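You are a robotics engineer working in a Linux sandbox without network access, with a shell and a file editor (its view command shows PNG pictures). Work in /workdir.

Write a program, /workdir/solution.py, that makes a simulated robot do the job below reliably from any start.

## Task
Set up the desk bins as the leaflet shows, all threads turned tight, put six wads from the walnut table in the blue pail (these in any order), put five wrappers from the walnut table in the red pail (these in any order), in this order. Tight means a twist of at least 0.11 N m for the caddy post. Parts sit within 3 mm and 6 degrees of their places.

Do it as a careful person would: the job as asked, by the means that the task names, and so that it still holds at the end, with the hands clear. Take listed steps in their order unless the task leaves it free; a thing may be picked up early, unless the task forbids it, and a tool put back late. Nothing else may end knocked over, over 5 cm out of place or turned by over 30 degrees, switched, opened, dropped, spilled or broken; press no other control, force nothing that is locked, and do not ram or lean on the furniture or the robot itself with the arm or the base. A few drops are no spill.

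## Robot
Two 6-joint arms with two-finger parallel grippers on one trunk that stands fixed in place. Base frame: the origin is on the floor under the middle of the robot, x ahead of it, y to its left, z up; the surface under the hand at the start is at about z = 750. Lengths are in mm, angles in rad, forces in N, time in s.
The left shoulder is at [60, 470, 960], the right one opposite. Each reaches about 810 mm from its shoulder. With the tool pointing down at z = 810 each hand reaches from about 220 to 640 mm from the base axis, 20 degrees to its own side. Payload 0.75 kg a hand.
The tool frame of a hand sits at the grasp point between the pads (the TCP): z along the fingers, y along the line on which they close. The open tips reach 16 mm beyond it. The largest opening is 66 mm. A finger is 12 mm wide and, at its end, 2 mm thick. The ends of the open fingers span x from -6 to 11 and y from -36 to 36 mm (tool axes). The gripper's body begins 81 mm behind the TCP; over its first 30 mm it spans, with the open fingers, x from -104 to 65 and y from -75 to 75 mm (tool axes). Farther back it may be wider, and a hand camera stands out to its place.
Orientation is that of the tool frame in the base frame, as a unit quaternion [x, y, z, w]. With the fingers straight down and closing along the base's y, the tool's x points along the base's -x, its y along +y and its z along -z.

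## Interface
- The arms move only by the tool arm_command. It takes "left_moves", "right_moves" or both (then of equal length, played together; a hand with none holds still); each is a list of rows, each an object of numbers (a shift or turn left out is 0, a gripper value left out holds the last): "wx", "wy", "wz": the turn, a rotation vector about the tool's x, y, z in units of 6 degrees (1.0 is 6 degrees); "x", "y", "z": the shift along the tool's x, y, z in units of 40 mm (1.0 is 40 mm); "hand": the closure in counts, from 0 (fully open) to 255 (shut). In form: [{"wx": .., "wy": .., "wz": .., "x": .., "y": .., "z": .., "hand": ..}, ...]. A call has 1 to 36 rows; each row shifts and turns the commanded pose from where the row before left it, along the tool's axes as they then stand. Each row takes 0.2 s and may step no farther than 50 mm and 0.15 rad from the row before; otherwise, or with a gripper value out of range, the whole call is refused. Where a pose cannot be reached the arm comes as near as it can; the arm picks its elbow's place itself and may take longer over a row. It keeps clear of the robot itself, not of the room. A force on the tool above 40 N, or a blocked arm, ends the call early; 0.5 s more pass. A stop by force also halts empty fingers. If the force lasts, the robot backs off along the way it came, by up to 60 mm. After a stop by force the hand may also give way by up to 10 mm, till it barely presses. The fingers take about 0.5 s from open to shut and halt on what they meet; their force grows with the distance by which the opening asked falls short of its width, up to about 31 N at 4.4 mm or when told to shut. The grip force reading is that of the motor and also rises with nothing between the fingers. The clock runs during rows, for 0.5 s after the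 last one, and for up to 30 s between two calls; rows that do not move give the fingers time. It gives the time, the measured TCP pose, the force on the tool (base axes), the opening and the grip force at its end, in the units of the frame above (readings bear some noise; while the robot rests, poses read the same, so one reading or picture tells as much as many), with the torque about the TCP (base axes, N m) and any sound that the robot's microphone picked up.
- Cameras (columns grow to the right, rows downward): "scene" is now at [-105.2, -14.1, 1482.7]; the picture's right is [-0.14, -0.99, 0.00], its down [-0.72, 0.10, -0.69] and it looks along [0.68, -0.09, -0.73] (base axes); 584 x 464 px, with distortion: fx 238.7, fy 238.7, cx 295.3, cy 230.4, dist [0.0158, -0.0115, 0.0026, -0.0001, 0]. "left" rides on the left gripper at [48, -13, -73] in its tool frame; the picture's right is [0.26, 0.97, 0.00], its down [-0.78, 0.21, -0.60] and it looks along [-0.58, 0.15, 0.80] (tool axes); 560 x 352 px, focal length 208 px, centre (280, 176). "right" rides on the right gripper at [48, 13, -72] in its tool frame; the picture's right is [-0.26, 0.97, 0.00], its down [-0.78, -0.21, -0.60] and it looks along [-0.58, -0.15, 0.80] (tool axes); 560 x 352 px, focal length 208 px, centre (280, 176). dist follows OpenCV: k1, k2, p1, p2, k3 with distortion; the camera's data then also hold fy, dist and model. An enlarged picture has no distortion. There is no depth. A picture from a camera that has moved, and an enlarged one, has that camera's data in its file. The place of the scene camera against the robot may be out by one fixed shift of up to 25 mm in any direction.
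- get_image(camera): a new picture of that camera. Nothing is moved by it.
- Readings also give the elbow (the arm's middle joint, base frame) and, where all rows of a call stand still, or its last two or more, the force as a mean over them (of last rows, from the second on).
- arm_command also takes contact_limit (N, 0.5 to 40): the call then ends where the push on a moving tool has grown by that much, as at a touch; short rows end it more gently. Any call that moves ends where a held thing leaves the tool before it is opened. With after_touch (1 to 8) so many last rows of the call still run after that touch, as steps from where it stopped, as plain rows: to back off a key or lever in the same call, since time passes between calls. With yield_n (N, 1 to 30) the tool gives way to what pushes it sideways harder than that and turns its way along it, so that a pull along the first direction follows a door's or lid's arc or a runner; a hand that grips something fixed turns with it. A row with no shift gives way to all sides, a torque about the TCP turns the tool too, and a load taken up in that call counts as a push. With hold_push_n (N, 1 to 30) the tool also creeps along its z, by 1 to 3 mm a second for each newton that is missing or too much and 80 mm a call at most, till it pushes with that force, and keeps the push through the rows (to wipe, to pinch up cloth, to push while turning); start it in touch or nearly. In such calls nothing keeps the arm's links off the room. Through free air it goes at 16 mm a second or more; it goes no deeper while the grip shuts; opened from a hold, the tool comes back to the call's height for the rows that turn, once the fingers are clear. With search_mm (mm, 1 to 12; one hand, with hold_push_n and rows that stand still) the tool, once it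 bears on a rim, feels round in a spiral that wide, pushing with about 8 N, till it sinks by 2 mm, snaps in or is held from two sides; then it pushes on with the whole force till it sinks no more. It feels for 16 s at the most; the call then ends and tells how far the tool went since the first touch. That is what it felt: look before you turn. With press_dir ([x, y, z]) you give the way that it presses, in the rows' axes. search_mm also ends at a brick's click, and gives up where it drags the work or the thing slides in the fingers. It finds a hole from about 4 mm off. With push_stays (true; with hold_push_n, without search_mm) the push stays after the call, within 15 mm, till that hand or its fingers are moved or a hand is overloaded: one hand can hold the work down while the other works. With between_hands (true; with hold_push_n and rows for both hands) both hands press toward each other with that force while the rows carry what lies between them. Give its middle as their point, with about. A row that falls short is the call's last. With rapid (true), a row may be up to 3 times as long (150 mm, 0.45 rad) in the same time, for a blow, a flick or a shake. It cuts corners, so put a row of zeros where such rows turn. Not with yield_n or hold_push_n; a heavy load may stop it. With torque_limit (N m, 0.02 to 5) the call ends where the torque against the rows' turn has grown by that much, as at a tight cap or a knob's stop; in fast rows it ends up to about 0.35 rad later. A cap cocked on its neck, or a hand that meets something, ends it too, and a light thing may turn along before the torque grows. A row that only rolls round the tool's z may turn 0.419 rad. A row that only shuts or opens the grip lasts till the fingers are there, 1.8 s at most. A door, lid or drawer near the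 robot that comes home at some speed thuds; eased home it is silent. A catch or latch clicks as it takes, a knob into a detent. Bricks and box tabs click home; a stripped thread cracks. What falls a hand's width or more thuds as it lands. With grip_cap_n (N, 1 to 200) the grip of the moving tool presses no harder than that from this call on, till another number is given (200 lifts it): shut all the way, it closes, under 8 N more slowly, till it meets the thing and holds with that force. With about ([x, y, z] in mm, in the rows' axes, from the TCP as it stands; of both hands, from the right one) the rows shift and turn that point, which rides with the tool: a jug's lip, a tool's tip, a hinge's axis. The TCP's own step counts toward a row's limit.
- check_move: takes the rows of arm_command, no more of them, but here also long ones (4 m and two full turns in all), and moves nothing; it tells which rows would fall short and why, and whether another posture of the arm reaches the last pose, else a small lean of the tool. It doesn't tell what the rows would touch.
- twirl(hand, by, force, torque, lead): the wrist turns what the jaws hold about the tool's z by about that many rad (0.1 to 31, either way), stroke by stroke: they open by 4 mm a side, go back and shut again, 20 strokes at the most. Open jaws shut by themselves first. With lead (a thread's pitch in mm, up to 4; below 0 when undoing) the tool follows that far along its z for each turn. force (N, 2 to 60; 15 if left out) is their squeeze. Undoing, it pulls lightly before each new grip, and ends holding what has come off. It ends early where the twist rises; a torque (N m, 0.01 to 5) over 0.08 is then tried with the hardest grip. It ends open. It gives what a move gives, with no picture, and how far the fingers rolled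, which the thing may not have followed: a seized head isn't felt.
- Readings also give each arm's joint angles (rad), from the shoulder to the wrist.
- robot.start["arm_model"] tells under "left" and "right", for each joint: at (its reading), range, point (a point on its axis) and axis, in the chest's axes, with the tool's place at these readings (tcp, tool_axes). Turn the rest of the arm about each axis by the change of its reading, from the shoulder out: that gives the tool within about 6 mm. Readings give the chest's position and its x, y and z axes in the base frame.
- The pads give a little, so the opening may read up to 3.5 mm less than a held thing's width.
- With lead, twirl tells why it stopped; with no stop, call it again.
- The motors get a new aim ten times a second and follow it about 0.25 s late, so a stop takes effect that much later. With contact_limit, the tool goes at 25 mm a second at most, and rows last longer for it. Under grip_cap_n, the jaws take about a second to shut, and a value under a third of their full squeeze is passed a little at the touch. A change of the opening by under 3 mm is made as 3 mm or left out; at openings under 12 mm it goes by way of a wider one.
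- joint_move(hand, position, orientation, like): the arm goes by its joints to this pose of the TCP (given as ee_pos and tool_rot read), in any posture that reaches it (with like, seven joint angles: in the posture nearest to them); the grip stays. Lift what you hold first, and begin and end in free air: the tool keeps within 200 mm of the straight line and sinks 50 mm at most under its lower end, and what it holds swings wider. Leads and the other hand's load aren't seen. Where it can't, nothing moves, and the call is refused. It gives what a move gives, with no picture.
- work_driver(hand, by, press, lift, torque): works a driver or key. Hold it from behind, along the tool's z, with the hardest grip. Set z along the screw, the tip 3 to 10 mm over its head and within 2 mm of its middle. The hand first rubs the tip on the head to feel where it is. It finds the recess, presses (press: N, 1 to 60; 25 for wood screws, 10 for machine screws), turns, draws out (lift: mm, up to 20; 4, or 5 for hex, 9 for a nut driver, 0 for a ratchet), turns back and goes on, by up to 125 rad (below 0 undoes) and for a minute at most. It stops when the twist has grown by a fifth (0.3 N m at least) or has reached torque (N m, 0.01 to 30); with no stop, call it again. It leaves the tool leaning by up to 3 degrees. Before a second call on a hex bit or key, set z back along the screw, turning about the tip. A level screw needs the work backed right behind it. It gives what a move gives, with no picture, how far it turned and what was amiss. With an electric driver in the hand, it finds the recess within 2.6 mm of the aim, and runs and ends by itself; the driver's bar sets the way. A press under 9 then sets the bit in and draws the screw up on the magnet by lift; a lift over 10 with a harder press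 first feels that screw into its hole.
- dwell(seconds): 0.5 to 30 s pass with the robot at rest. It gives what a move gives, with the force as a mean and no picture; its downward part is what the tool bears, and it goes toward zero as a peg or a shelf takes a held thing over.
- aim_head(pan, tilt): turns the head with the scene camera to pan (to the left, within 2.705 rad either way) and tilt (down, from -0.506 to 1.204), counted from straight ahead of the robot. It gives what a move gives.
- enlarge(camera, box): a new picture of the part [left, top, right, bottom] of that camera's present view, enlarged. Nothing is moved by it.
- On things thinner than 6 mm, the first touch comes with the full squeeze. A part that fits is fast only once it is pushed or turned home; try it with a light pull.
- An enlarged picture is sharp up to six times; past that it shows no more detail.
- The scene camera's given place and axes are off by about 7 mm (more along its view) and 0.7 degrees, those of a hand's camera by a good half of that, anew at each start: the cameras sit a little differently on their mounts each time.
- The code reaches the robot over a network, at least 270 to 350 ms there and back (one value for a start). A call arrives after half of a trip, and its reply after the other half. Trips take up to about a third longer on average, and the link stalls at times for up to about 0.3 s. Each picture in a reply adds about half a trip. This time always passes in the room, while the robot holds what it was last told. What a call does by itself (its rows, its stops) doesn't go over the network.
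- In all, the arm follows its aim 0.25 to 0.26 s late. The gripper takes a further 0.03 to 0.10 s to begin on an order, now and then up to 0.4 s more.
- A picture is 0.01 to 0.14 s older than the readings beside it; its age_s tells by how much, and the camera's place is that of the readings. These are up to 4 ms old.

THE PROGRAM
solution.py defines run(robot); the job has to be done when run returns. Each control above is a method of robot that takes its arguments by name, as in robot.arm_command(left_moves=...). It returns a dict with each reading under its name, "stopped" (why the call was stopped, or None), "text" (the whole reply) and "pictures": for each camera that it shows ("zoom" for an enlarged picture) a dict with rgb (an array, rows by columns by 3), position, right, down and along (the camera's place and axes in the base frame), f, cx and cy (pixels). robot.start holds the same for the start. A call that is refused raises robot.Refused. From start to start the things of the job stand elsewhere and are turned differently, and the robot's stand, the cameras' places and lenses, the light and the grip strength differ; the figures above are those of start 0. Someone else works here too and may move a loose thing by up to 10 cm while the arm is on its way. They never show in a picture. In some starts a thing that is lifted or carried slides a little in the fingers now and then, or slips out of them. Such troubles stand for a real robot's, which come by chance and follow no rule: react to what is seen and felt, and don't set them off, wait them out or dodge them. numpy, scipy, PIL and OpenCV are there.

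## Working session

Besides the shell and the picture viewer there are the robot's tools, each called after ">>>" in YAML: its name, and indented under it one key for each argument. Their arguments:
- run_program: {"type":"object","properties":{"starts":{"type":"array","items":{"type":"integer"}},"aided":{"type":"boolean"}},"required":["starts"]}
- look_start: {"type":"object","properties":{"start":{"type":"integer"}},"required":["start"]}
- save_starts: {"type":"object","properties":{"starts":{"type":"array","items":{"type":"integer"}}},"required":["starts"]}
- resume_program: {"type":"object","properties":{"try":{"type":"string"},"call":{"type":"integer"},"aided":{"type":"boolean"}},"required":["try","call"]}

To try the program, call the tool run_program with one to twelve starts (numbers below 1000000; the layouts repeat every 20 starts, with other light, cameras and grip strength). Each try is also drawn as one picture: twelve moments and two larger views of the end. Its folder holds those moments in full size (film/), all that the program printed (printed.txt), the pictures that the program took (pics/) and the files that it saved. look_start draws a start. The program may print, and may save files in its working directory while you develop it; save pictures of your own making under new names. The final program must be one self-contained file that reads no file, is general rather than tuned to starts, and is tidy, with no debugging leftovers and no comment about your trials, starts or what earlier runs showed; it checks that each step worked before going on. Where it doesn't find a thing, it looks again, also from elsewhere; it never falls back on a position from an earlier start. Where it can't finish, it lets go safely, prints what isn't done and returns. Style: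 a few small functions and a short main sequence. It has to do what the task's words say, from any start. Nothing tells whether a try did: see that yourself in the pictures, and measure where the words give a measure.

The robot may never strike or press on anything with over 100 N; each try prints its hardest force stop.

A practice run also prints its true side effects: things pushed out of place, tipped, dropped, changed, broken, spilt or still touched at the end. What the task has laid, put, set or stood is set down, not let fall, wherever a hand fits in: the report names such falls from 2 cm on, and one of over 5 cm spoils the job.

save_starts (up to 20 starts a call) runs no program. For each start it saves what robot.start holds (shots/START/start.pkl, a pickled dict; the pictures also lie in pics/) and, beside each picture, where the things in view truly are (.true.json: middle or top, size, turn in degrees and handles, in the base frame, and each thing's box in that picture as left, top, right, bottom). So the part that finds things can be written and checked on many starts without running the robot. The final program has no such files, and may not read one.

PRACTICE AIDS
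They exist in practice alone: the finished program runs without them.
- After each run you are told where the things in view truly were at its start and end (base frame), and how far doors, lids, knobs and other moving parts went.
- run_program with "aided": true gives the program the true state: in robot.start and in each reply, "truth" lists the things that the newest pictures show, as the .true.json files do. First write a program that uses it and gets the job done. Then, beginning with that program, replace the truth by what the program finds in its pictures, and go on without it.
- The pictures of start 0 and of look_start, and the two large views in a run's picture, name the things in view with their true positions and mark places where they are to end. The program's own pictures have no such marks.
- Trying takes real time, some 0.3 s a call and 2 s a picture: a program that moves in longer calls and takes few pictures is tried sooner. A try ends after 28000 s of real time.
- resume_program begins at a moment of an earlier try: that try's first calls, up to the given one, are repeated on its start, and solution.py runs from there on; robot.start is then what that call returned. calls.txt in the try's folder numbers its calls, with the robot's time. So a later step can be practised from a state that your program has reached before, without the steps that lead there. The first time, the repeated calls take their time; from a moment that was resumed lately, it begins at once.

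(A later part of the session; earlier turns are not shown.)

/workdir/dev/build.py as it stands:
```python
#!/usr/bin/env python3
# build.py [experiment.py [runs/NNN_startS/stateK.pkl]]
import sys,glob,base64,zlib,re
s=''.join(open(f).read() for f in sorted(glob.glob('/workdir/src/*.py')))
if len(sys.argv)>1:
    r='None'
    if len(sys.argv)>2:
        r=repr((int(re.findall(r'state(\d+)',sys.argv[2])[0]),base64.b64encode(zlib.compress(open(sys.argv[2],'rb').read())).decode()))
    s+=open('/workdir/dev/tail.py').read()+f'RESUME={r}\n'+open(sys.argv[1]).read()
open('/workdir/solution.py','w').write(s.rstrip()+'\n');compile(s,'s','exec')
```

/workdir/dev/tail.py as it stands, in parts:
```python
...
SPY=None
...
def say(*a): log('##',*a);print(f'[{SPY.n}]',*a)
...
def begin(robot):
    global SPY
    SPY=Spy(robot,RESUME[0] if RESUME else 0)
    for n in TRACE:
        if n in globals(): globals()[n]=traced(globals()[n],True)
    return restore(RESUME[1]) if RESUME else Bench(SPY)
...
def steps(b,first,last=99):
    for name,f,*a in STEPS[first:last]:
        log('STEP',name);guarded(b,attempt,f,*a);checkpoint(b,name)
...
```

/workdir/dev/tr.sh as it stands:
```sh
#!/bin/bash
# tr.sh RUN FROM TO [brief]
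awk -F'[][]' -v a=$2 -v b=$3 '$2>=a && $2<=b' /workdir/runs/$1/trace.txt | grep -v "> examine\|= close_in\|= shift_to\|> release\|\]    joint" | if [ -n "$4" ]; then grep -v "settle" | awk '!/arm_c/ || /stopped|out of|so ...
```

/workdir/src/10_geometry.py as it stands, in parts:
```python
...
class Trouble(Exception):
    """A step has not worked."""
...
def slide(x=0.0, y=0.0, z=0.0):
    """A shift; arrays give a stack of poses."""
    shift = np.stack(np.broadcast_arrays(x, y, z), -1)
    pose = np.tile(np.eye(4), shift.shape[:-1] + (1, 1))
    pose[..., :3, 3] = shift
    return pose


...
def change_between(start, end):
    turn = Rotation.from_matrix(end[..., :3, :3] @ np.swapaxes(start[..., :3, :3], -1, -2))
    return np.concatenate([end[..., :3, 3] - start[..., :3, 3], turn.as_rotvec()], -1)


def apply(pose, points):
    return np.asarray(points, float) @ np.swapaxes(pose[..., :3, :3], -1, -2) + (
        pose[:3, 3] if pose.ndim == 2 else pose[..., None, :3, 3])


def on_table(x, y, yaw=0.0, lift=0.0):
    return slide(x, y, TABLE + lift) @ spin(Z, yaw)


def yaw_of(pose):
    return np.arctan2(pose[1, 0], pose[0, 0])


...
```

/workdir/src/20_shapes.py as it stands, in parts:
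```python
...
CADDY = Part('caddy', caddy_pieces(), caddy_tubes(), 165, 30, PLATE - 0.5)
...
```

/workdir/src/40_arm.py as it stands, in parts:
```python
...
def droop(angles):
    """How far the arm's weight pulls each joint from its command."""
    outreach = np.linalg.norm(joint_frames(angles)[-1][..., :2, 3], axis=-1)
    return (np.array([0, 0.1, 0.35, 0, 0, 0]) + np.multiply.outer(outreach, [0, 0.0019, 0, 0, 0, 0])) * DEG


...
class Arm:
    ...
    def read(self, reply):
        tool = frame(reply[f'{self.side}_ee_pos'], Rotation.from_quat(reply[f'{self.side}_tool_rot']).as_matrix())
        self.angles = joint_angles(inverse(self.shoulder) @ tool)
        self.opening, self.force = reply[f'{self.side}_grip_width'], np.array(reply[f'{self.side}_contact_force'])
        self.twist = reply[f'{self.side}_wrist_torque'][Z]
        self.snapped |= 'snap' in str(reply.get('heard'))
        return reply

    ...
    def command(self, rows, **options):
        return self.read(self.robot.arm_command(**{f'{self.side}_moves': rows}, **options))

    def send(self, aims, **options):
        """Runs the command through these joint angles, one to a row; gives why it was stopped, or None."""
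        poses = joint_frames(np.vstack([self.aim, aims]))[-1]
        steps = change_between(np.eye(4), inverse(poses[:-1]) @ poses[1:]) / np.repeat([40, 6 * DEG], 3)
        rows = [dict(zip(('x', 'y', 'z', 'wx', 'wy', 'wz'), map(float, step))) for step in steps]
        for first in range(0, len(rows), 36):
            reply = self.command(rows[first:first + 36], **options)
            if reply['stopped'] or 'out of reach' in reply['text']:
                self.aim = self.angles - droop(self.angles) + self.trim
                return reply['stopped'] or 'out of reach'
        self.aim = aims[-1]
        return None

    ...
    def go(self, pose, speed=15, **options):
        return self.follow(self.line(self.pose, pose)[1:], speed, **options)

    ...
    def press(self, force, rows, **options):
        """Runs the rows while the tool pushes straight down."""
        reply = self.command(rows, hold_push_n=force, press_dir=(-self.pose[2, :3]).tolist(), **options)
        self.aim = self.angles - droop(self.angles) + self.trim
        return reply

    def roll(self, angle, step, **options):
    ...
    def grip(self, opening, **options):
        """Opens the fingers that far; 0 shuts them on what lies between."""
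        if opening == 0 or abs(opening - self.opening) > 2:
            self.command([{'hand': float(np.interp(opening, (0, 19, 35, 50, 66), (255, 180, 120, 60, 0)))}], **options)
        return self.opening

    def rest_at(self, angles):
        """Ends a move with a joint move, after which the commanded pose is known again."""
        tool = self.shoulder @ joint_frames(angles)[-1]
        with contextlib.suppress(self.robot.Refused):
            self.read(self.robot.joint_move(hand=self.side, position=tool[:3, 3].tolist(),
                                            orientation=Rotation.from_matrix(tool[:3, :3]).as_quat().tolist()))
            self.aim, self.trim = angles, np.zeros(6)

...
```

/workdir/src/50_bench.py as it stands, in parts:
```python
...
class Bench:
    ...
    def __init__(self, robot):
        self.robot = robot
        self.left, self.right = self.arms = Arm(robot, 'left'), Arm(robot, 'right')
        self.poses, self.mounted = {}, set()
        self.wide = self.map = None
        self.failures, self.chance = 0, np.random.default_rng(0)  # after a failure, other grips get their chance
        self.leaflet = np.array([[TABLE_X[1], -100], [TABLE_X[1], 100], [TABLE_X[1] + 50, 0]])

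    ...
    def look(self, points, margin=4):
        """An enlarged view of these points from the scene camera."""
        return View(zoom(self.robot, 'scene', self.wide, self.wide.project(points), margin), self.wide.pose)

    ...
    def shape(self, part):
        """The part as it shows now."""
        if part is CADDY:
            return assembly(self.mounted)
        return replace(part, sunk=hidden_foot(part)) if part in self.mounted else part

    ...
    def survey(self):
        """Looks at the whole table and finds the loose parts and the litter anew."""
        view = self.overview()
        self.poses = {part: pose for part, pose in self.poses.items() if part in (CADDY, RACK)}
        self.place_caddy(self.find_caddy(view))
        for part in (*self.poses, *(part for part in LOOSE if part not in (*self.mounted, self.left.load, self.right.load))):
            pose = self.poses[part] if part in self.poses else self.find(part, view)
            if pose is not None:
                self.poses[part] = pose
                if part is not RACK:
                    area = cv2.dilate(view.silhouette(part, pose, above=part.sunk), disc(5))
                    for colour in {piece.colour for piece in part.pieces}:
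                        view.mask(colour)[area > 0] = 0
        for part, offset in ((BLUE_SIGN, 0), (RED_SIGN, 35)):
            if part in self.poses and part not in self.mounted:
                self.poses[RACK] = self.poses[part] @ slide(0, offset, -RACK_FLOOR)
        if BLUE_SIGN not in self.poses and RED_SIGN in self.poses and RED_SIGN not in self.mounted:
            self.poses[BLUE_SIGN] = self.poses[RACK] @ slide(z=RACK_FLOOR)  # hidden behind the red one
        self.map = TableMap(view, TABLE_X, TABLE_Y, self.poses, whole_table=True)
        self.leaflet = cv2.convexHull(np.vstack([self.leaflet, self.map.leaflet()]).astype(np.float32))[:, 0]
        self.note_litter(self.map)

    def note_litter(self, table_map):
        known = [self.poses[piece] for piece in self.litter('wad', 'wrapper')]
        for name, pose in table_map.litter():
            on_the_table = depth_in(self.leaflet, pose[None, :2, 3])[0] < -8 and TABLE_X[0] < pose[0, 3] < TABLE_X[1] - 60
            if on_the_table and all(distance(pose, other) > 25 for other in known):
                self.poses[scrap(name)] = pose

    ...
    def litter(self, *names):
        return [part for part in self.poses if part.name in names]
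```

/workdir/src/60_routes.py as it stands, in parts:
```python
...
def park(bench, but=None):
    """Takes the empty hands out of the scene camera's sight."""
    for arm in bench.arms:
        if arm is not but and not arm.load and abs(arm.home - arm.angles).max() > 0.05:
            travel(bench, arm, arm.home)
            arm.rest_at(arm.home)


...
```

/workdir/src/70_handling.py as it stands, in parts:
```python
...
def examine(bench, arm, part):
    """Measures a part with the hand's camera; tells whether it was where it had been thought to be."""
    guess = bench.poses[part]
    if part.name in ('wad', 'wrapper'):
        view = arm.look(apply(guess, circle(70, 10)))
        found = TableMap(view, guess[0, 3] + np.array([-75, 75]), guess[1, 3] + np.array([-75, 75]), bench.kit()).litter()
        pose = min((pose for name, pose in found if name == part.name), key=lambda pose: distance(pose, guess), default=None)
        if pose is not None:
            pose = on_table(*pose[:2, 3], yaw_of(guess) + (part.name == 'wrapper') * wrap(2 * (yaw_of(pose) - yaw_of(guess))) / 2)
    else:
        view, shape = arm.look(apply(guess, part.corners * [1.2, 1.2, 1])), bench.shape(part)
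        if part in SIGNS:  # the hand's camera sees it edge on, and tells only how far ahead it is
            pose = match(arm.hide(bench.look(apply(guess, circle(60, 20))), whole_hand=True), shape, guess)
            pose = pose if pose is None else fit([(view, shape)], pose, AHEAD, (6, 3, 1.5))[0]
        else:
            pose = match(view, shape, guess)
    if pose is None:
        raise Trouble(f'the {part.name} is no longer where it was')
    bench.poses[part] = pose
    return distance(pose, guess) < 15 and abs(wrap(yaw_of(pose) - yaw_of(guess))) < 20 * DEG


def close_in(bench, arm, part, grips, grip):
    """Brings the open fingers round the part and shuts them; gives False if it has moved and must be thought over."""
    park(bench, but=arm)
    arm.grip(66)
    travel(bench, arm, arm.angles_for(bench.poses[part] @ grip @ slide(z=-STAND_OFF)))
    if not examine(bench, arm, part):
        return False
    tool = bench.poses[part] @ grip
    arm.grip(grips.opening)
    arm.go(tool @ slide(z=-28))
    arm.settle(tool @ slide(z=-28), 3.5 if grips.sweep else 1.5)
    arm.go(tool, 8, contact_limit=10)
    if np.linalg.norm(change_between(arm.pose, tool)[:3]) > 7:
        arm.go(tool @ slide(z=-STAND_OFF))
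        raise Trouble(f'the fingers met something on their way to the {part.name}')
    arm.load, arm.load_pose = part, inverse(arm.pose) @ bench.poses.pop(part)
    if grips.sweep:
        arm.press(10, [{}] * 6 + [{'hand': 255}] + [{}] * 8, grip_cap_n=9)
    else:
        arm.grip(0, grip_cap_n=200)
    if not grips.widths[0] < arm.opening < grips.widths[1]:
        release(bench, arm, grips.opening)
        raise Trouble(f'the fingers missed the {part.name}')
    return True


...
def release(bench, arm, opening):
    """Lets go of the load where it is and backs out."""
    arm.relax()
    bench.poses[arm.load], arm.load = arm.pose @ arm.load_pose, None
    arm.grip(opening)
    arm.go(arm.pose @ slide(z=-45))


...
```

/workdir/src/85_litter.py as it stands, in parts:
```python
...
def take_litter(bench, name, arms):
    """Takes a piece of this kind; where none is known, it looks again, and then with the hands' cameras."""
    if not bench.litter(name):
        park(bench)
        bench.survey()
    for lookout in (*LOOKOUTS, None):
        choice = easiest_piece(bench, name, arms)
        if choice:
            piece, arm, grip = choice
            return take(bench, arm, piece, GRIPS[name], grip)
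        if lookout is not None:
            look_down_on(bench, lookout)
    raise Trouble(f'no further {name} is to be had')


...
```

```bash
cd /workdir && cat dev/mock.py dev/m1.py dev/off.py; grep -n "left the tool" -B8 -A14 runs/048_start3/trace.txt | cut -c1-220 | head -60
```

```text
exec(open('/workdir/dev/lib.py').read())
import traceback
LAY=pickle.load(open('/workdir/dev/layouts.pkl','rb'));START=pickle.load(open('/workdir/shots/0/start.pkl','rb'))
BY={p.name:p for p in (*LOOSE,CADDY,RACK)};EV=[]
def _send(s,aims,**k):
    s.aim=aims[-1];s.angles=s.aim+droop(s.aim)-s.trim;s.calls+=1
def _follow(s,path,speed=0,push=0,**k):
    path=np.reshape(path,(-1,6));assert abs(np.diff(np.vstack([s.angles,path]),axis=0)).max()<1.2 or len(path)<3,'jump';s.angles=path[-1];s.calls+=1
def _grip(s,o,**k):
    s.opening=o if o or not s.load else s.want;return s.opening
Arm.press=lambda s,f,rows,**k:s.grip(0) if any("hand" in r for r in rows) else None
Arm.calls=0;Arm.send=_send;Arm.follow=_follow;Arm.grip=_grip;Arm.settle=lambda s,p,*a,**k:s.go(p);Arm.rest_at=lambda s,a:None;Arm.relax=lambda s:None
examine=lambda b,a,p:True
check_caddy=lambda b,a:np.eye(4)
screw_tight=lambda a:None
snap_home=lambda a,t:True
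def sight_owl(b,p): return True
face_front=lambda b,p:None
height_above=lambda a,p:0
_wi=way_into
def way_into(b,a,p,o):
    r=_wi(b,a,p,o);EV.append(f'>{r[1]}/{np.arccos(-r[0][2,2])/DEG:.0f}');return r
locate_load=lambda b,a,s=0:None
Bench.look=lambda *a:None
match=lambda v,s,g:g
_ci=close_in
def close_in(b,arm,part,grips,grip):
    arm.want=np.mean(grips.widths);EV.append(f"{arm.side[0]}:{part.name.split()[-1][:4]}{np.arccos(-grip[2,2])/DEG:.0f}");return _ci(b,arm,part,grips,grip)
class Map:
    def __init__(s,b):
        v=View(dict(rgb=np.zeros((800,1400,3),np.uint8),f=700,cx=700,cy=400),b.cam);s.cell=1.5
        s.points=np.stack(np.meshgrid(np.arange(*TABLE_X,1.5),np.arange(*TABLE_Y,1.5),[TABLE+12],indexing='ij'),-1)[:,:,0]
        for p,q in b.poses.items(): v.hidden|=v.silhouette(p,q)
        P=s.points;s.bare=(1-cv2.dilate(sample(v.hidden,v.project(P),1),disc(9)))&(P[...,1]>b.ys[0])&(P[...,1]<b.ys[1])&(depth_in(b.leaflet,P.reshape(-1,3)[:,:2]).reshape(P.shape[:2])<0)
    bare_spots=TableMap.bare_spots
def _survey(s): s.place_caddy(s.poses[CADDY]);s.map=Map(s)
Bench.survey=_survey;Bench.find_caddy=lambda s,**k:None
def mock(k):
    L=LAY[k];b=Bench(type('R',(),dict(start=START)));b.cam,b.ys,b.leaflet=L['cam'],L['ys'],L['leaflet']
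    b.poses={BY.get(n) or scrap(n):q for n,q in L['poses']}
    for a in b.arms: a.angles=a.home
    b.survey();return b
def trial(k,*steps):
    b=mock(k);EV.clear();t=time.time();r='ok'
    try:
        for f in steps: f(b)
    except Trouble as e: r='TROUBLE '+str(e)+' '+'/'.join(f.name for f in traceback.extract_tb(e.__traceback__)[1:])
    except Exception: print(traceback.format_exc()[-500:]);raise SystemExit
    print(k,r,f'{time.time()-t:.0f}s',*EV,flush=True);return b
exec(open('/workdir/dev/mock.py').read())
for k in map(int,sys.argv[1:]): trial(k,fetch_caddy,*[lambda b,s=s:(s[1](b,*s[2:])) for s in STEPS[3:]])
exec(open('/workdir/dev/mksight.py').read().split("if __name__")[0])
np.set_printoptions(precision=2)
def state(run,n): return Up(open(f'runs/{run}/state{n}.pkl','rb')).load()
def refit_inputs(run,n,P=None):
    V,guess,a,k=pickle.load(open(f'runs/{run}/fit{n:04d}.pkl','rb'));P=P or pics(run);views=[]
    for pose,f,c,h in V:
        j=max((q for q in P if q<=n and abs(P[q]['f']-f)<1e-6 and abs(P[q]['cx']-.5-c[0])<1e-6));v=View(P[j],pose);v.hidden=cv2.imdecode(h,0);views.append(v)
    return views,guess,a,k
def bench_at(run,n):
    d=state(run,n);b=Bench.__new__(Bench);arms=[]
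    for x in d.pop('arms'):
        a=Arm.__new__(Arm);vars(a).update(x);arms.append(a)
    vars(b).update(d);b.left,b.right=b.arms=tuple(arms);return b
242-[752] = examine right wrapper -> True 0.0s
243-[753]    arm_c r n=4  p=[ 398.5 -431.5  793.8] F=[-1.9 -0.2  0.3] w=65.8 t=1411.8
244-[754]    arm_c r n=11  p=[ 399.1 -431.3  793.3] F=[0.1 0.2 0.1] w=65.8 t=1415.0
245-[755]    arm_c r n=11  p=[ 401.1 -428.   794.9] F=[-0.2  0.6 -0.9] w=65.8 t=1418.0
246-[755]   settle [-2.7 -4.8 -2.  -1.1  0.3 -0.8] -> [-0.2 -1.3 -0.9 -0.6  0.2 -0.2] 2
247-[756]    arm_c r n=5 {'contact_limit': 10} p=[ 399.8 -426.7  766.3] F=[0.8 1.  1.6] w=65.8 t=1420.2
248-[757]    arm_c r n=15 {'hold_push_n': 10, 'press_dir': [0.00130085059001333, 0.011142453567284459, 0.9999370747783297], 'grip_cap_n': 9} p=[ 401.6 -427.   765.9] F=[-1.8  0.3 13.7] w=39.2 t=1426.4
249-[757] = close_in right wrapper . <[ 0.   0.  18.5] y0.0 t0.0> -> True 0.2s
250:[758]    arm_c r n=4  p=[ 400.2 -427.2  777. ] F=[0.6 0.8 0. ] w=30.6 t=1428.3 stopped in row 4 (right hand): the held thing left the tool; the commanded pose is now the measured one
251-[759]    arm_c r n=3 {'contact_limit': 8} p=[ 401.  -427.3  776.2] F=[1.4 0.6 4.4] w=30.8 t=1429.7 stopped in row 3 (right hand): the force on the tool changed by as much as was asked; the commanded pose now lies on 
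252-[759] > release right 66
253-[760]    arm_c r n=1  p=[ 400.3 -427.2  776.3] F=[-0.6  0.6  1.5] w=30.8 t=1430.7
254-[761]    arm_c r n=1  p=[ 400.3 -427.3  776.4] F=[1.5 0.4 0.5] w=65.8 t=1432.0
255-[762]    arm_c r n=4  p=[ 397.5 -426.7  822.3] F=[ 0.   0.1 -3.4] w=65.8 t=1433.6
256-[762] ! take_litter the wrapper did not come up
257-[762] ## trouble bin_piece wrapper red pail : the wrapper did not come up
258-[762] checkpoint trouble 762
259-[762] > recover
260-[763]    arm_c r n=11  p=[ 270.6 -512.3 1082.1] F=[ 0.3  0.4 -1.9] w=65.8 t=1436.6
261-[764]    joint r n=0  p=[ 277.3 -519.  1076.6] F=[-2.1  1.3 -1.2] w=65.8 t=1437.7
262-[768]   fit caddy <[345.4   7.3 750. ] y-86.9 t0.0> d [-0.1  0.2  0.   0.  -0.  -0.1] share 0.67
263-[768] > take_litter wrapper (right,left)
264-[768] > close_in right wrapper . <[-5.   0.  19.6] y-10.0 t10.0>
```

```bash
cd /workdir && python3 - <<'E'
import re
def sub(f,a,b,n=1):
    p='/workdir/src/'+f;s=open(p).read();assert s.count(a)>=1,(f,a);open(p,'w').write(s.replace(a,b) if n==0 else s.replace(a,b,n))
sub('40_arm.py','''        return self.read(self.robot.arm_command(**{f'{self.side}_moves': rows}, **options))
''','''        reply = self.read(self.robot.arm_command(**{f'{self.side}_moves': rows}, **options))
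        if reply['stopped'] or 'hold_push_n' in options or 'out of reach' in reply['text']:
            self.aim = self.angles - droop(self.angles) + self.trim
        if self.load and 'left the tool' in str(reply['stopped']):
            name, self.load = self.load.name, None
            self.back_out(min(self.opening + 16, 66))
            raise Trouble(f'the {name} has slipped out of the fingers')
        return reply
''')
sub('40_arm.py','''                self.aim = self.angles - droop(self.angles) + self.trim
                return reply['stopped'] or 'out of reach'
''','''                return reply['stopped'] or 'out of reach'
''')
sub('40_arm.py','''        reply = self.command(rows, hold_push_n=force, press_dir=(-self.pose[2, :3]).tolist(), **options)
        self.aim = self.angles - droop(self.angles) + self.trim
        return reply
''','''        self.command(rows, hold_push_n=force, press_dir=(-self.pose[2, :3]).tolist(), **options)
''')
sub('40_arm.py','''    def rest_at(self, angles):''','''    def back_out(self, opening):
        self.grip(opening)
        self.go(self.pose @ slide(z=-45))

    def rest_at(self, angles):''')
sub('70_handling.py','''    arm.grip(opening)
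    arm.go(arm.pose @ slide(z=-45))
''','''    arm.back_out(opening)
''')
sub('70_handling.py','''change_between(arm.pose, tool)[:3]) > 7:''','''change_between(arm.pose, tool)[:3]) > (13 if grips.sweep else 7):''')
sub('50_bench.py','''        self.wide = self.map = None
''','''        self.wide = self.map = None
        self.decoys = []  # places where the table only looks like litter
''')
sub('50_bench.py','''        known = [self.poses[piece] for piece in self.litter('wad', 'wrapper')]
''','''        known = [self.poses[piece] for piece in self.litter('wad', 'wrapper')] + self.decoys
''')
sub('70_handling.py','''        if pose is not None:
            pose = on_table(*pose[:2, 3], yaw_of(guess) + (part''','''        if pose is None:
            bench.decoys.append(guess)
        else:
            pose = on_table(*pose[:2, 3], yaw_of(guess) + (part''')
sub('85_litter.py','''    if not bench.litter(name):
        park(bench)
        bench.survey()
''','''    if not bench.litter(name):
        bench.decoys.clear()
        park(bench)
        bench.survey()
''')
E
cat > dev/whole.py <<'E'
def run(robot):
  try:
    b=begin(robot);steps(b,FIRST);park(b);b.look(apply(b.poses[CADDY],b.shape(CADDY).corners));say('DONE',SPY.last['time_s'])
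  except SystemExit: pass
FIRST=0
E
python3 dev/build.py dev/whole.py && (timeout 500 python3 dev/m1.py 12 13)
```

```text
Traceback (most recent call last):
  File "/workdir/dev/m1.py", line 2, in <module>
    for k in map(int,sys.argv[1:]): trial(k,fetch_caddy,*[lambda b,s=s:(s[1](b,*s[2:])) for s in STEPS[3:]])
                                    ~~~~~^^^^^^^^^^^^^^^^^^^^^^^^^^^^^^^^^^^^^^^^^^^^^^^^^^^^^^^^^^^^^^^^^^^
  File "<string>", line 44, in trial
  File "<string>", line 39, in mock
KeyError: 12
```

```bash
cd /workdir && cat > dev/ed.py <<'E'
def sub(f,a,b,n=1):
    import glob
    p,=glob.glob('/workdir/src/'+f+'*');s=open(p).read();assert s.count(a)>=1,(f,a);assert n!=1 or s.count(a)==1,('many',f,a);open(p,'w').write(s.replace(a,b))
E
python3 - <<'E'
exec(open('/workdir/dev/ed.py').read())
sub('85','''        bench.decoys.clear()
''','')
sub('50','''        self.note_litter(self.map)

    def note_litter(self, table_map):
        known = [self.poses[piece] for piece in self.litter('wad', 'wrapper')] + self.decoys
''','''        self.note_litter(self.map, self.decoys)

    def note_litter(self, table_map, passed_over=()):
        known = [*passed_over, *(self.poses[piece] for piece in self.litter('wad', 'wrapper'))]
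''')
sub('50',"places where the table only looks like litter","places where the table only looks like litter to the scene camera")
E
python3 dev/build.py dev/whole.py && (timeout 500 python3 dev/m1.py 2)
```

```text
2 ok 13s r:wrap10 r:wrap0 r:wrap10 l:wad10 l:wrap0 r:cadd10 r:post0 l:knob10 l:pail30 r:pail4 l:ring10 r:ring10 r:sign56 r:sign56 l:sign56 l:wad0 >25/0 l:wad0 >25/0 l:wad0 >25/0 r:wad10 >15/16 r:wad0 >15/16 r:wad40 >15/16 r:wrap10 >25/0 r:wrap10 >25/0 r:wrap0 >25/0 r:wrap0 >25/0 l:wrap0 >15/16
```

>>> run_program:
  starts: [32,33,34,35]

```text
start 32: the program ran to its end; ended at 825 s after 437 calls; force stops 0; side effects: none; picture: runs/049_start32/film.png
truly, at the start (base frame, mm): bin caddy middle [548.0, 138.0, 765.0], turned -86.0 degrees; blue pail middle [610.0, 420.0, 810.0], turned -93.0 degrees; blue sign middle [444.0, -240.0, 779.0], turned -83.0 degrees; red pail middle [618.0, -115.0, 810.0], turned -78.0 degrees; red sign middle [409.0, -244.0, 779.0], turned -83.0 degrees; caddy post middle [479.0, -236.0, 834.0], turned 97.0 degrees; carrying knob middle [285.0, 470.0, 767.0], turned -160.0 degrees; yellow pail ring middle [765.0, 590.0, 758.0], turned 92.0 degrees; green pail ring middle [593.0, -308.0, 758.0], turned -9.0 degrees; wad middle [401.0, 279.0, 761.0], turned -126.0 degrees; wad middle [300.0, -237.0, 762.0], turned -152.0 degrees; wad middle [414.0, -1.0, 763.0], turned -40.0 degrees; wad middle [396.0, 196.0, 763.0], turned -177.0 degrees; wad middle [669.0, 130.0, 763.0], turned -102.0 degrees; wad middle [335.0, 253.0, 762.0], turned 96.0 degrees; wrapper middle [339.0, -165.0, 760.0], turned -6.0 degrees
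truly, at the end (base frame, mm): bin caddy middle [340.0, 7.0, 765.0], turned -95.0 degrees; blue pail middle [362.0, 84.0, 818.0], turned -92.0 degrees; blue sign middle [443.0, -241.0, 779.0], turned -84.0 degrees; red pail middle [349.0, -73.0, 818.0], turned -97.0 degrees; red sign middle [408.0, -245.0, 779.0], turned -84.0 degrees; caddy post middle [354.0, 5.0, 842.0], turned -32.0 degrees; carrying knob middle [354.0, 5.0, 923.0], turned 15.0 degrees; yellow pail ring middle [362.0, 84.0, 874.0], turned 89.0 degrees; green pail ring middle [349.0, -74.0, 875.0], turned 166.0 degrees; wad middle [397.0, 356.0, 762.0], turned 142.0 degrees; blue pail top [362.0, 84.0, 762.0], turned -92.0 degrees; wad middle [273.0, 270.0, 763.0], turned 3.0 degrees; wad middle [451.0, 337.0, 761.0], turned -81.0 degrees; wad middle [495.0, 396.0, 763.0], turned 3.0 degrees; wad middle [669.0, 130.0, 763.0], turned -102.0 degrees; wrapper middle [342.0, -330.0, 759.0], turned 37.0 degrees
[69] trouble fetch_caddy : the wrapper has slipped out of the fingers
[432] trouble lay_ring green ring : the caddy is not to be seen
[437] FAILED attempt Trouble('the caddy is not to be seen')

start 33: the program ran to its end; ended at 858 s after 456 calls; force stops 0; side effects: bins red sign is still touched; bins red ring is still touched; picture: runs/049_start33/film.png
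truly, at the start (base frame, mm): bin caddy middle [532.0, -54.0, 765.0], turned -92.0 degrees; blue pail middle [544.0, 191.0, 810.0], turned -90.0 degrees; blue sign middle [408.0, -463.0, 779.0], turned -107.0 degrees; red pail middle [613.0, -331.0, 810.0], turned -99.0 degrees; red sign middle [374.0, -453.0, 779.0], turned -107.0 degrees; caddy post middle [441.0, -473.0, 834.0], turned 73.0 degrees; carrying knob middle [434.0, 273.0, 767.0], turned -155.0 degrees; yellow pail ring middle [622.0, 403.0, 758.0], turned 112.0 degrees; green pail ring middle [682.0, -524.0, 758.0], turned 27.0 degrees; wad middle [319.0, 50.0, 762.0], turned -96.0 degrees; wad middle [669.0, 135.0, 762.0], turned -44.0 degrees; wad middle [673.0, -120.0, 763.0], turned -150.0 degrees; wad middle [301.0, 278.0, 761.0], turned 54.0 degrees; wad middle [403.0, -160.0, 763.0], turned -16.0 degrees; wad middle [390.0, 16.0, 763.0], turned -7.0 degrees; wrapper middle [324.0, -218.0, 759.0], turned 81.0 degrees
truly, at the end (base frame, mm): bin caddy middle [337.0, 16.0, 765.0], turned -89.0 degrees; blue pail middle [349.0, 96.0, 818.0], turned -86.0 degrees; blue sign middle [408.0, -463.0, 779.0], turned -107.0 degrees; red pail middle [353.0, -64.0, 819.0], turned -91.0 degrees; red sign middle [279.0, -65.0, 799.0], turned -88.0 degrees; caddy post middle [351.0, 16.0, 842.0], turned 138.0 degrees; carrying knob middle [351.0, 16.0, 923.0], turned 177.0 degrees; yellow pail ring middle [349.0, 96.0, 874.0], turned -41.0 degrees; green pail ring middle [354.0, -63.0, 875.0], turned 148.0 degrees; wad middle [320.0, 352.0, 762.0], turned -93.0 degrees; blue pail top [349.0, 96.0, 762.0], turned -86.0 degrees; wad middle [363.0, 407.0, 763.0], turned 83.0 degrees; wad middle [492.0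, -261.0, 763.0], turned -16.0 degrees; wad middle [301.0, 278.0, 761.0], turned 54.0 degrees; wrapper middle [325.0, -329.0, 759.0], turned 83.0 degrees; red pail top [352.0, -65.0, 763.0], turned -91.0 degrees
[450] trouble mount_sign red sign : the red sign does not go all the way down
[456] FAILED attempt Trouble('the caddy is not to be seen')

start 34: the program ran to its end; ended at 969 s after 502 calls; force stops 0; side effects: bins blue is still touched; bins blue ring is still touched; picture: runs/049_start34/film.png
truly, at the start (base frame, mm): bin caddy middle [573.0, 38.0, 765.0], turned -92.0 degrees; blue pail middle [645.0, 327.0, 810.0], turned 91.0 degrees; blue sign middle [438.0, -366.0, 779.0], turned -84.0 degrees; red pail middle [560.0, -215.0, 810.0], turned -4.0 degrees; red sign middle [403.0, -370.0, 779.0], turned -84.0 degrees; caddy post middle [473.0, -362.0, 834.0], turned 96.0 degrees; carrying knob middle [351.0, 572.0, 767.0], turned 28.0 degrees; yellow pail ring middle [600.0, 507.0, 758.0], turned 136.0 degrees; green pail ring middle [776.0, -394.0, 758.0], turned -101.0 degrees; wad middle [300.0, 153.0, 763.0], turned -23.0 degrees; wad middle [591.0, -398.0, 763.0], turned 127.0 degrees; wad middle [424.0, -92.0, 763.0], turned -6.0 degrees; wad middle [416.0, -221.0, 762.0], turned 161.0 degrees; wad middle [418.0, 202.0, 762.0], turned 58.0 degrees; wad middle [403.0, 474.0, 761.0], turned -167.0 degrees; wrapper middle [353.0, 360.0, 760.0], turned -68.0 degrees
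truly, at the end (base frame, mm): bin caddy middle [322.0, 14.0, 765.0], turned -92.0 degrees; blue pail middle [338.0, 94.0, 831.0], turned -94.0 degrees; blue sign middle [437.0, -366.0, 779.0], turned -84.0 degrees; red pail middle [333.0, -68.0, 818.0], turned -92.0 degrees; red sign middle [402.0, -370.0, 779.0], turned -84.0 degrees; caddy post middle [336.0, 14.0, 842.0], turned 3.0 degrees; carrying knob middle [336.0, 14.0, 923.0], turned -5.0 degrees; yellow pail ring middle [340.0, 91.0, 891.0], turned 74.0 degrees; green pail ring middle [776.0, -394.0, 758.0], turned -101.0 degrees; wad middle [290.0, 318.0, 763.0], turned -24.0 degrees; blue pail top [337.0, 96.0, 775.0], turned -94.0 degrees; wad middle [341.0, 274.0, 763.0], turned 82.0 degrees; wad middle [287.0, 235.0, 762.0], turned 59.0 degrees; wad middle [416.0, -221.0, 762.0], turned 161.0 degrees; wad middle [403.0, 474.0, 761.0], turned -167.0 degrees; wrapper middle [310.0, -277.0, 760.0], turned -178.0 degrees
[496] trouble lay_ring yellow ring : the yellow ring does not go all the way down
[502] FAILED attempt Trouble('the caddy is not to be seen')

start 35: the program ran to its end; ended at 1124 s after 567 calls; force stops 1, the hardest at 51 N; side effects: bins blue ring is still touched; picture: runs/049_start35/film.png
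truly, at the start (base frame, mm): bin caddy middle [541.0, 157.0, 765.0], turned -91.0 degrees; blue pail middle [634.0, 401.0, 810.0], turned 177.0 degrees; blue sign middle [433.0, -292.0, 779.0], turned -95.0 degrees; red pail middle [647.0, -118.0, 810.0], turned -102.0 degrees; red sign middle [399.0, -288.0, 779.0], turned -95.0 degrees; caddy post middle [468.0, -295.0, 834.0], turned 85.0 degrees; carrying knob middle [421.0, 554.0, 767.0], turned -155.0 degrees; yellow pail ring middle [680.0, 618.0, 758.0], turned 145.0 degrees; green pail ring middle [614.0, -314.0, 758.0], turned -69.0 degrees; wad middle [349.0, 364.0, 763.0], turned 144.0 degrees; wad middle [485.0, 469.0, 761.0], turned 6.0 degrees; wad middle [405.0, 88.0, 763.0], turned -40.0 degrees; wad middle [280.0, -22.0, 762.0], turned 23.0 degrees; wad middle [423.0, 252.0, 763.0], turned 94.0 degrees; wad middle [672.0, 170.0, 762.0], turned -73.0 degrees; wrapper middle [512.0, -44.0, 760.0], turned 173.0 degrees
truly, at the end (base frame, mm): bin caddy middle [343.0, -2.0, 765.0], turned -94.0 degrees; blue pail middle [361.0, 77.0, 818.0], turned -96.0 degrees; blue sign middle [432.0, -292.0, 779.0], turned -96.0 degrees; red pail middle [349.0, -84.0, 818.0], turned -97.0 degrees; red sign middle [398.0, -288.0, 779.0], turned -96.0 degrees; caddy post middle [357.0, -3.0, 842.0], turned -59.0 degrees; carrying knob middle [357.0, -3.0, 923.0], turned 22.0 degrees; yellow pail ring middle [362.0, 76.0, 892.0], turned 140.0 degrees; green pail ring middle [614.0, -314.0, 758.0], turned -69.0 degrees; wad middle [331.0, 293.0, 762.0], turned 68.0 degrees; wad middle [416.0, 339.0, 763.0], turned -26.0 degrees; wad middle [258.0, 244.0, 763.0], turned -93.0 degrees; wad middle [485.0,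 469.0, 761.0], turned 6.0 degrees; wad middle [672.0, 170.0, 762.0], turned -73.0 degrees; wrapper middle [313.0, -350.0, 760.0], turned -37.0 degrees; wrapper middle [322.0, -270.0, 760.0], turned 157.0 degrees
[109] trouble fetch_caddy : the fingers missed the wad
[288] trouble mount_knob : the fingers missed the knob
[561] trouble lay_ring yellow ring : the yellow ring does not go all the way down
[567] FAILED attempt Trouble('the caddy is not to be seen')
```

```bash
cd /workdir; dev/tr.sh 049_start32 395 437; echo; dev/tr.sh 049_start34 470 502
```

```text
[395] arm_c l n=2 p=[359.2 78.4 861.1] F=[ 1.7 -4.3 25. ] w=64.1 t=765.4 heard: snap
[396] arm_c l n=2 p=[359.2 78.5 861.6] F=[-0.5 0.3 1.4] w=64.1 t=766.6
[396] = snap_home left <[362.3 82.6 863. ] y115.7 t0.0> -> True 0.0s
[397] arm_c l n=1 p=[359.5 78.7 861.9] F=[ 1.5 -2.4 -0.1] w=45.4 t=767.8
[398] arm_c l n=5 p=[358.9 78.6 911.9] F=[ 0.1 -0.2 -1.7] w=45.4 t=769.6
[398] checkpoint snap the yellow ring home 398
[398] STEP lay the green ring on
[398] > pick_for green ring . right a(12, 4, 4)
[398] > close_in right green ring . <[ 0. 57.6 19.1] y180.0 t10.0>
[399] arm_c l n=14 p=[ 283. 520.1 1081.9] F=[3.4 0.6 1.3] w=45.4 t=773.5
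[401] arm_c r n=1 p=[ 279.5 -519.9 1077. ] F=[-0.7 0.1 -0.7] w=65.9 t=775.8
[402] arm_c r n=13 p=[ 579.6 -253.4 839. ] F=[-5.6 -3.2 0.8] w=65.9 t=779.3
[403] fit green ring <[ 595.5 -307.2 750. ] y0.0 t0.0> d [ 1. -0.6 -0. 0. -0. 0. ] share 0.77
[403] = examine right green ring -> True 0.0s
[404] arm_c r n=1 p=[ 580.5 -253.3 838.8] F=[-4.9 -2.9 0.6] w=33.8 t=781.0
[405] arm_c r n=3 p=[ 589.2 -253.5 796.9] F=[-6.1 -2.3 1.2] w=33.8 t=782.4
[405] settle [-0.7 0.5 -0.6 0. 0.2 -0.1] -> [-0.7 0.5 -0.6 0. 0.2 -0.1] 0
[406] arm_c r n=4 {'contact_limit': 10} p=[ 594. -253.3 770.4] F=[-5.3 -2.3 1.3] w=33.8 t=784.4
[407] arm_c r n=1 {'grip_cap_n': 200} p=[ 594.5 -253.2 770. ] F=[-6.3 -1.3 1.3] w=8.6 t=785.6
[408] arm_c r n=5 p=[ 593.6 -253.8 781.6] F=[ 2.1 0.1 -3.4] w=8.6 t=787.4
[408] > put_in right <[349.1 -75.7 866. ] y175.7 t0.0> 12
[409] arm_c r n=34 p=[ 345.9 -151.2 915. ] F=[0. 0.4 0.9] w=8.6 t=795.3
[411] fit green ring <[350.8 -89.8 893.8] y175.7 t1.1> d [ 2.2 -0.6 0.3 1.2 -0.1 0. ] share 0.90
[413] fit caddy <[341.2 5. 750. ] y-94.5 t0.0> d [ 0.1 -0.1 0. 0. 0. -0.2] share 0.66
[414] arm_c r n=2 p=[ 343.6 -137.4 904.6] F=[-3.5 -3.3 -0.7] w=8.6 t=798.8
[415] arm_c r n=11 p=[ 343.9 -137.7 904.9] F=[-0.6 -2.3 -0.4] w=8.6 t=801.9
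[415] settle [-1.2 -0.3 -1.2 -0.3 -0.1 0.3] -> [-0.9 -0.6 -1. -0.2 0.2 0. ] 1
[416] arm_c r n=2 p=[ 344.9 -136.5 904.6] F=[1.3 1.6 0.5] w=8.6 t=803.1
[416] > push_down right <[348.9 -75.8 866. ] y175.5 t0.0> 4 3
[417] arm_c r n=4 p=[ 345.3 -136.4 892.7] F=[1.1 1.1 1.7] w=8.6 t=804.7
[418] arm_c r n=1 p=[ 344.7 -137.1 891.6] F=[0.6 1. 0.8] w=8.6 t=805.7
[418] = push_down right <[348.9 -75.8 866. ] y175.5 t0.0> 4 3 -> 3.89 0.0s
[418] = put_in right <[349.1 -75.7 866. ] y175.7 t0.0> 12 -> <[348.9 -75.8 866. ] y175.5 t0.0> 0.6s
[418] > push_down right <[348.9 -75.8 866. ] y175.5 t0.0> 0.50 0
[419] arm_c r n=2 p=[ 345.3 -136.7 889.5] F=[0.7 0.9 6. ] w=8.6 t=806.9
[420] arm_c r n=1 p=[ 345.3 -136.7 889.4] F=[-0.7 -0.4 4.1] w=8.6 t=808.0
[420] = push_down right <[348.9 -75.8 866. ] y175.5 t0.0> 0.50 0 -> 1.83 0.0s
[422] fit green ring <[350.4 -75.2 869.1] y175.5 t1.4> d [ 1. 0.2 1.2 1.2 -0.3 0. ] share 0.93
[423] arm_c r n=1 p=[ 345.3 -136.7 889.4] F=[1.6 1.5 1.7] w=8.6 t=810.0
[424] arm_c r n=1 p=[ 345.4 -136.7 889.5] F=[ 0.7 0.6 -1.1] w=33.8 t=811.2
[425] arm_c r n=4 p=[ 352.7 -136.4 932.4] F=[ 0.4 0.1 -3.5] w=33.8 t=812.8
[426] arm_c r n=23 p=[ 281.9 -519.4 1082.2] F=[ 2.7 -0.7 1.3] w=33.8 t=818.2
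[431] fit caddy <[341. 5. 750.] y-94.7 t0.0> d [-0.2 -0. 0. 0. 0. -0.2] share 0.57
[432] fit caddy <[341. 5.1 750. ] y-94.6 t0.0> d [-7.2 -0.7 0. 0. 0. -0.6] share 0.58
[432] ## trouble lay_ring green ring : the caddy is not to be seen
[432] checkpoint trouble 432
[432] > recover
[436] fit caddy <[341. 5. 750.] y-94.6 t0.0> d [-0.2 0. 0. 0. 0. -0.2] share 0.56
[437] fit caddy <[341. 5. 750.] y-94.7 t0.0> d [-7.2 -0.7 0. 0. 0. -0.6] share 0.58
[437] ! recover the caddy is not to be seen
[437] ## FAILED attempt Trouble('the caddy is not to be seen')
[437] checkpoint failed 437

[470] arm_c r n=13 p=[ 283. -518.4 1084.6] F=[ 2.3 -0.4 2.7] w=30.0 t=924.4
[471] > sight_owl red pail
[472] fit red pail <[353.4 -73.3 758. ] y-93.2 t0.0> d [ 1.1 -0.1 0. -0. 0. 0. ] share 1.00
[472] = sight_owl red pail -> True 0.0s
[472] checkpoint turn the red pail to the front 472
[472] STEP lay the yellow ring on
[472] > pick_for yellow ring . left a(12, 4, 4)
[472] > close_in left yellow ring . <[-55.6 -14.9 19.1] y105.0 t10.0>
[473] arm_c l n=1 p=[ 279.4 520.1 1077. ] F=[-1.2 0.3 -1.1] w=66.0 t=927.5
[474] arm_c l n=10 p=[537.3 508.4 835.1] F=[-5.7 -0.7 -0.2] w=66.0 t=930.4
[475] fit yellow ring <[623. 499.5 750. ] y0.0 t0.0> d [-1.4 -2.4 -0. -0. 0. 0. ] share 0.88
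[475] = examine left yellow ring -> True 0.0s
[476] arm_c l n=1 p=[540. 508. 834.9] F=[-0.6 0. 2.1] w=34.0 t=932.1
[477] arm_c l n=4 p=[539.5 498.1 798. ] F=[0.9 0.5 2.9] w=34.0 t=933.7
[478] arm_c l n=11 p=[541.2 497.9 797.7] F=[-0.6 -0.5 -0.4] w=34.0 t=936.8
[478] settle [-2.1 0.8 0.5 0.1 -0.1 0.1] -> [-0.4 0.6 0.3 0.1 0. -0.2] 1
[479] arm_c l n=5 {'contact_limit': 10} p=[541.8 492.6 767.4] F=[-5.5 -0.2 3.7] w=33.8 t=939.1
[480] arm_c l n=1 {'grip_cap_n': 200} p=[543. 492.5 767.5] F=[-3.7 0.3 2.6] w=9.0 t=940.4
[481] arm_c l n=5 p=[542.1 491.5 778.4] F=[ 0. -0.2 -2.7] w=9.0 t=942.3
[481] > put_in left <[359.6 88.6 866. ] y-63.2 t0.0> 12
[482] arm_c l n=26 p=[300.5 145.9 910.8] F=[ 0.4 -0.4 1.8] w=9.0 t=948.5
[484] fit yellow ring <[361.2 101.9 897.9] y-62.7 t2.1> d [-1.3 0.5 2.4 -2.1 -0.2 0. ] share 0.95
[486] fit caddy <[341.2 9.8 750. ] y-93.0 t0.0> d [0.1 0.4 0. 0. 0. 0.2] share 0.64
[487] arm_c l n=2 p=[297.5 134.6 896.8] F=[-2.8 3.9 0. ] w=9.0 t=952.0
[488] arm_c l n=11 p=[297.4 133.6 897.5] F=[-1.3 2.4 -1.2] w=8.8 t=955.1
[488] settle [-0.6 1.7 -0.7 0.1 0.1 0. ] -> [-0.7 0.7 0. 0.4 -0. -0.1] 1
[489] arm_c l n=2 p=[297.6 132.1 895.3] F=[-0.4 0.3 1.2] w=8.8 t=956.5
[489] > push_down left <[359.4 89. 866. ] y-63.0 t0.0> 4 3
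[490] arm_c l n=4 p=[299.1 132.4 882.7] F=[ 0.8 -0.4 2.5] w=8.8 t=958.2
[491] arm_c l n=2 p=[299. 132.2 882.7] F=[ 1.5 -1.1 1.2] w=8.8 t=959.5
[491] = push_down left <[359.4 89. 866. ] y-63.0 t0.0> 4 3 -> 3.43 0.0s
[491] = put_in left <[359.6 88.6 866. ] y-63.2 t0.0> 12 -> <[359.4 89. 866. ] y-63.0 t0.0> 0.4s
[491] > push_down left <[359.4 89. 866. ] y-63.0 t0.0> 0.50 0
[492] arm_c l n=4 p=[299.5 131.6 880.9] F=[0.6 1.8 8. ] w=8.5 t=961.1
[493] arm_c l n=2 p=[299.5 131.6 881. ] F=[ 2.6 -2.9 4.2] w=8.5 t=962.4
[493] = push_down left <[359.4 89. 866. ] y-63.0 t0.0> 0.50 0 -> 1.72 0.0s
[495] fit yellow ring <[361.3 88.3 874.7] y-62.7 t7.5> d [ 0.3 0.6 6.9 -5.9 -4.2 0. ] share 0.99
[496] arm_c l n=4 p=[299. 129.6 895.3] F=[-2.1 1.3 -1.1] w=8.5 t=965.1
[496] ## trouble lay_ring yellow ring : the yellow ring does not go all the way down
[496] checkpoint trouble 496
[496] > recover
[497] arm_c l n=1 p=[299. 129.5 895.4] F=[-1.6 1.7 -1.9] w=8.5 t=966.1
[501] fit caddy <[340.8 9.6 750. ] y-93.0 t0.0> d [-0.4 -0.2 0. -0. 0. 0. ] share 0.52
[502] fit caddy <[357.2 7.9 750. ] y-102.5 t0.0> d [ 0.2 -0.3 0. -0. 0. -1.8] share 0.27
[502] ! recover the caddy is not to be seen
[502] ## FAILED attempt Trouble('the caddy is not to be seen')
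[502] checkpoint failed 502
```

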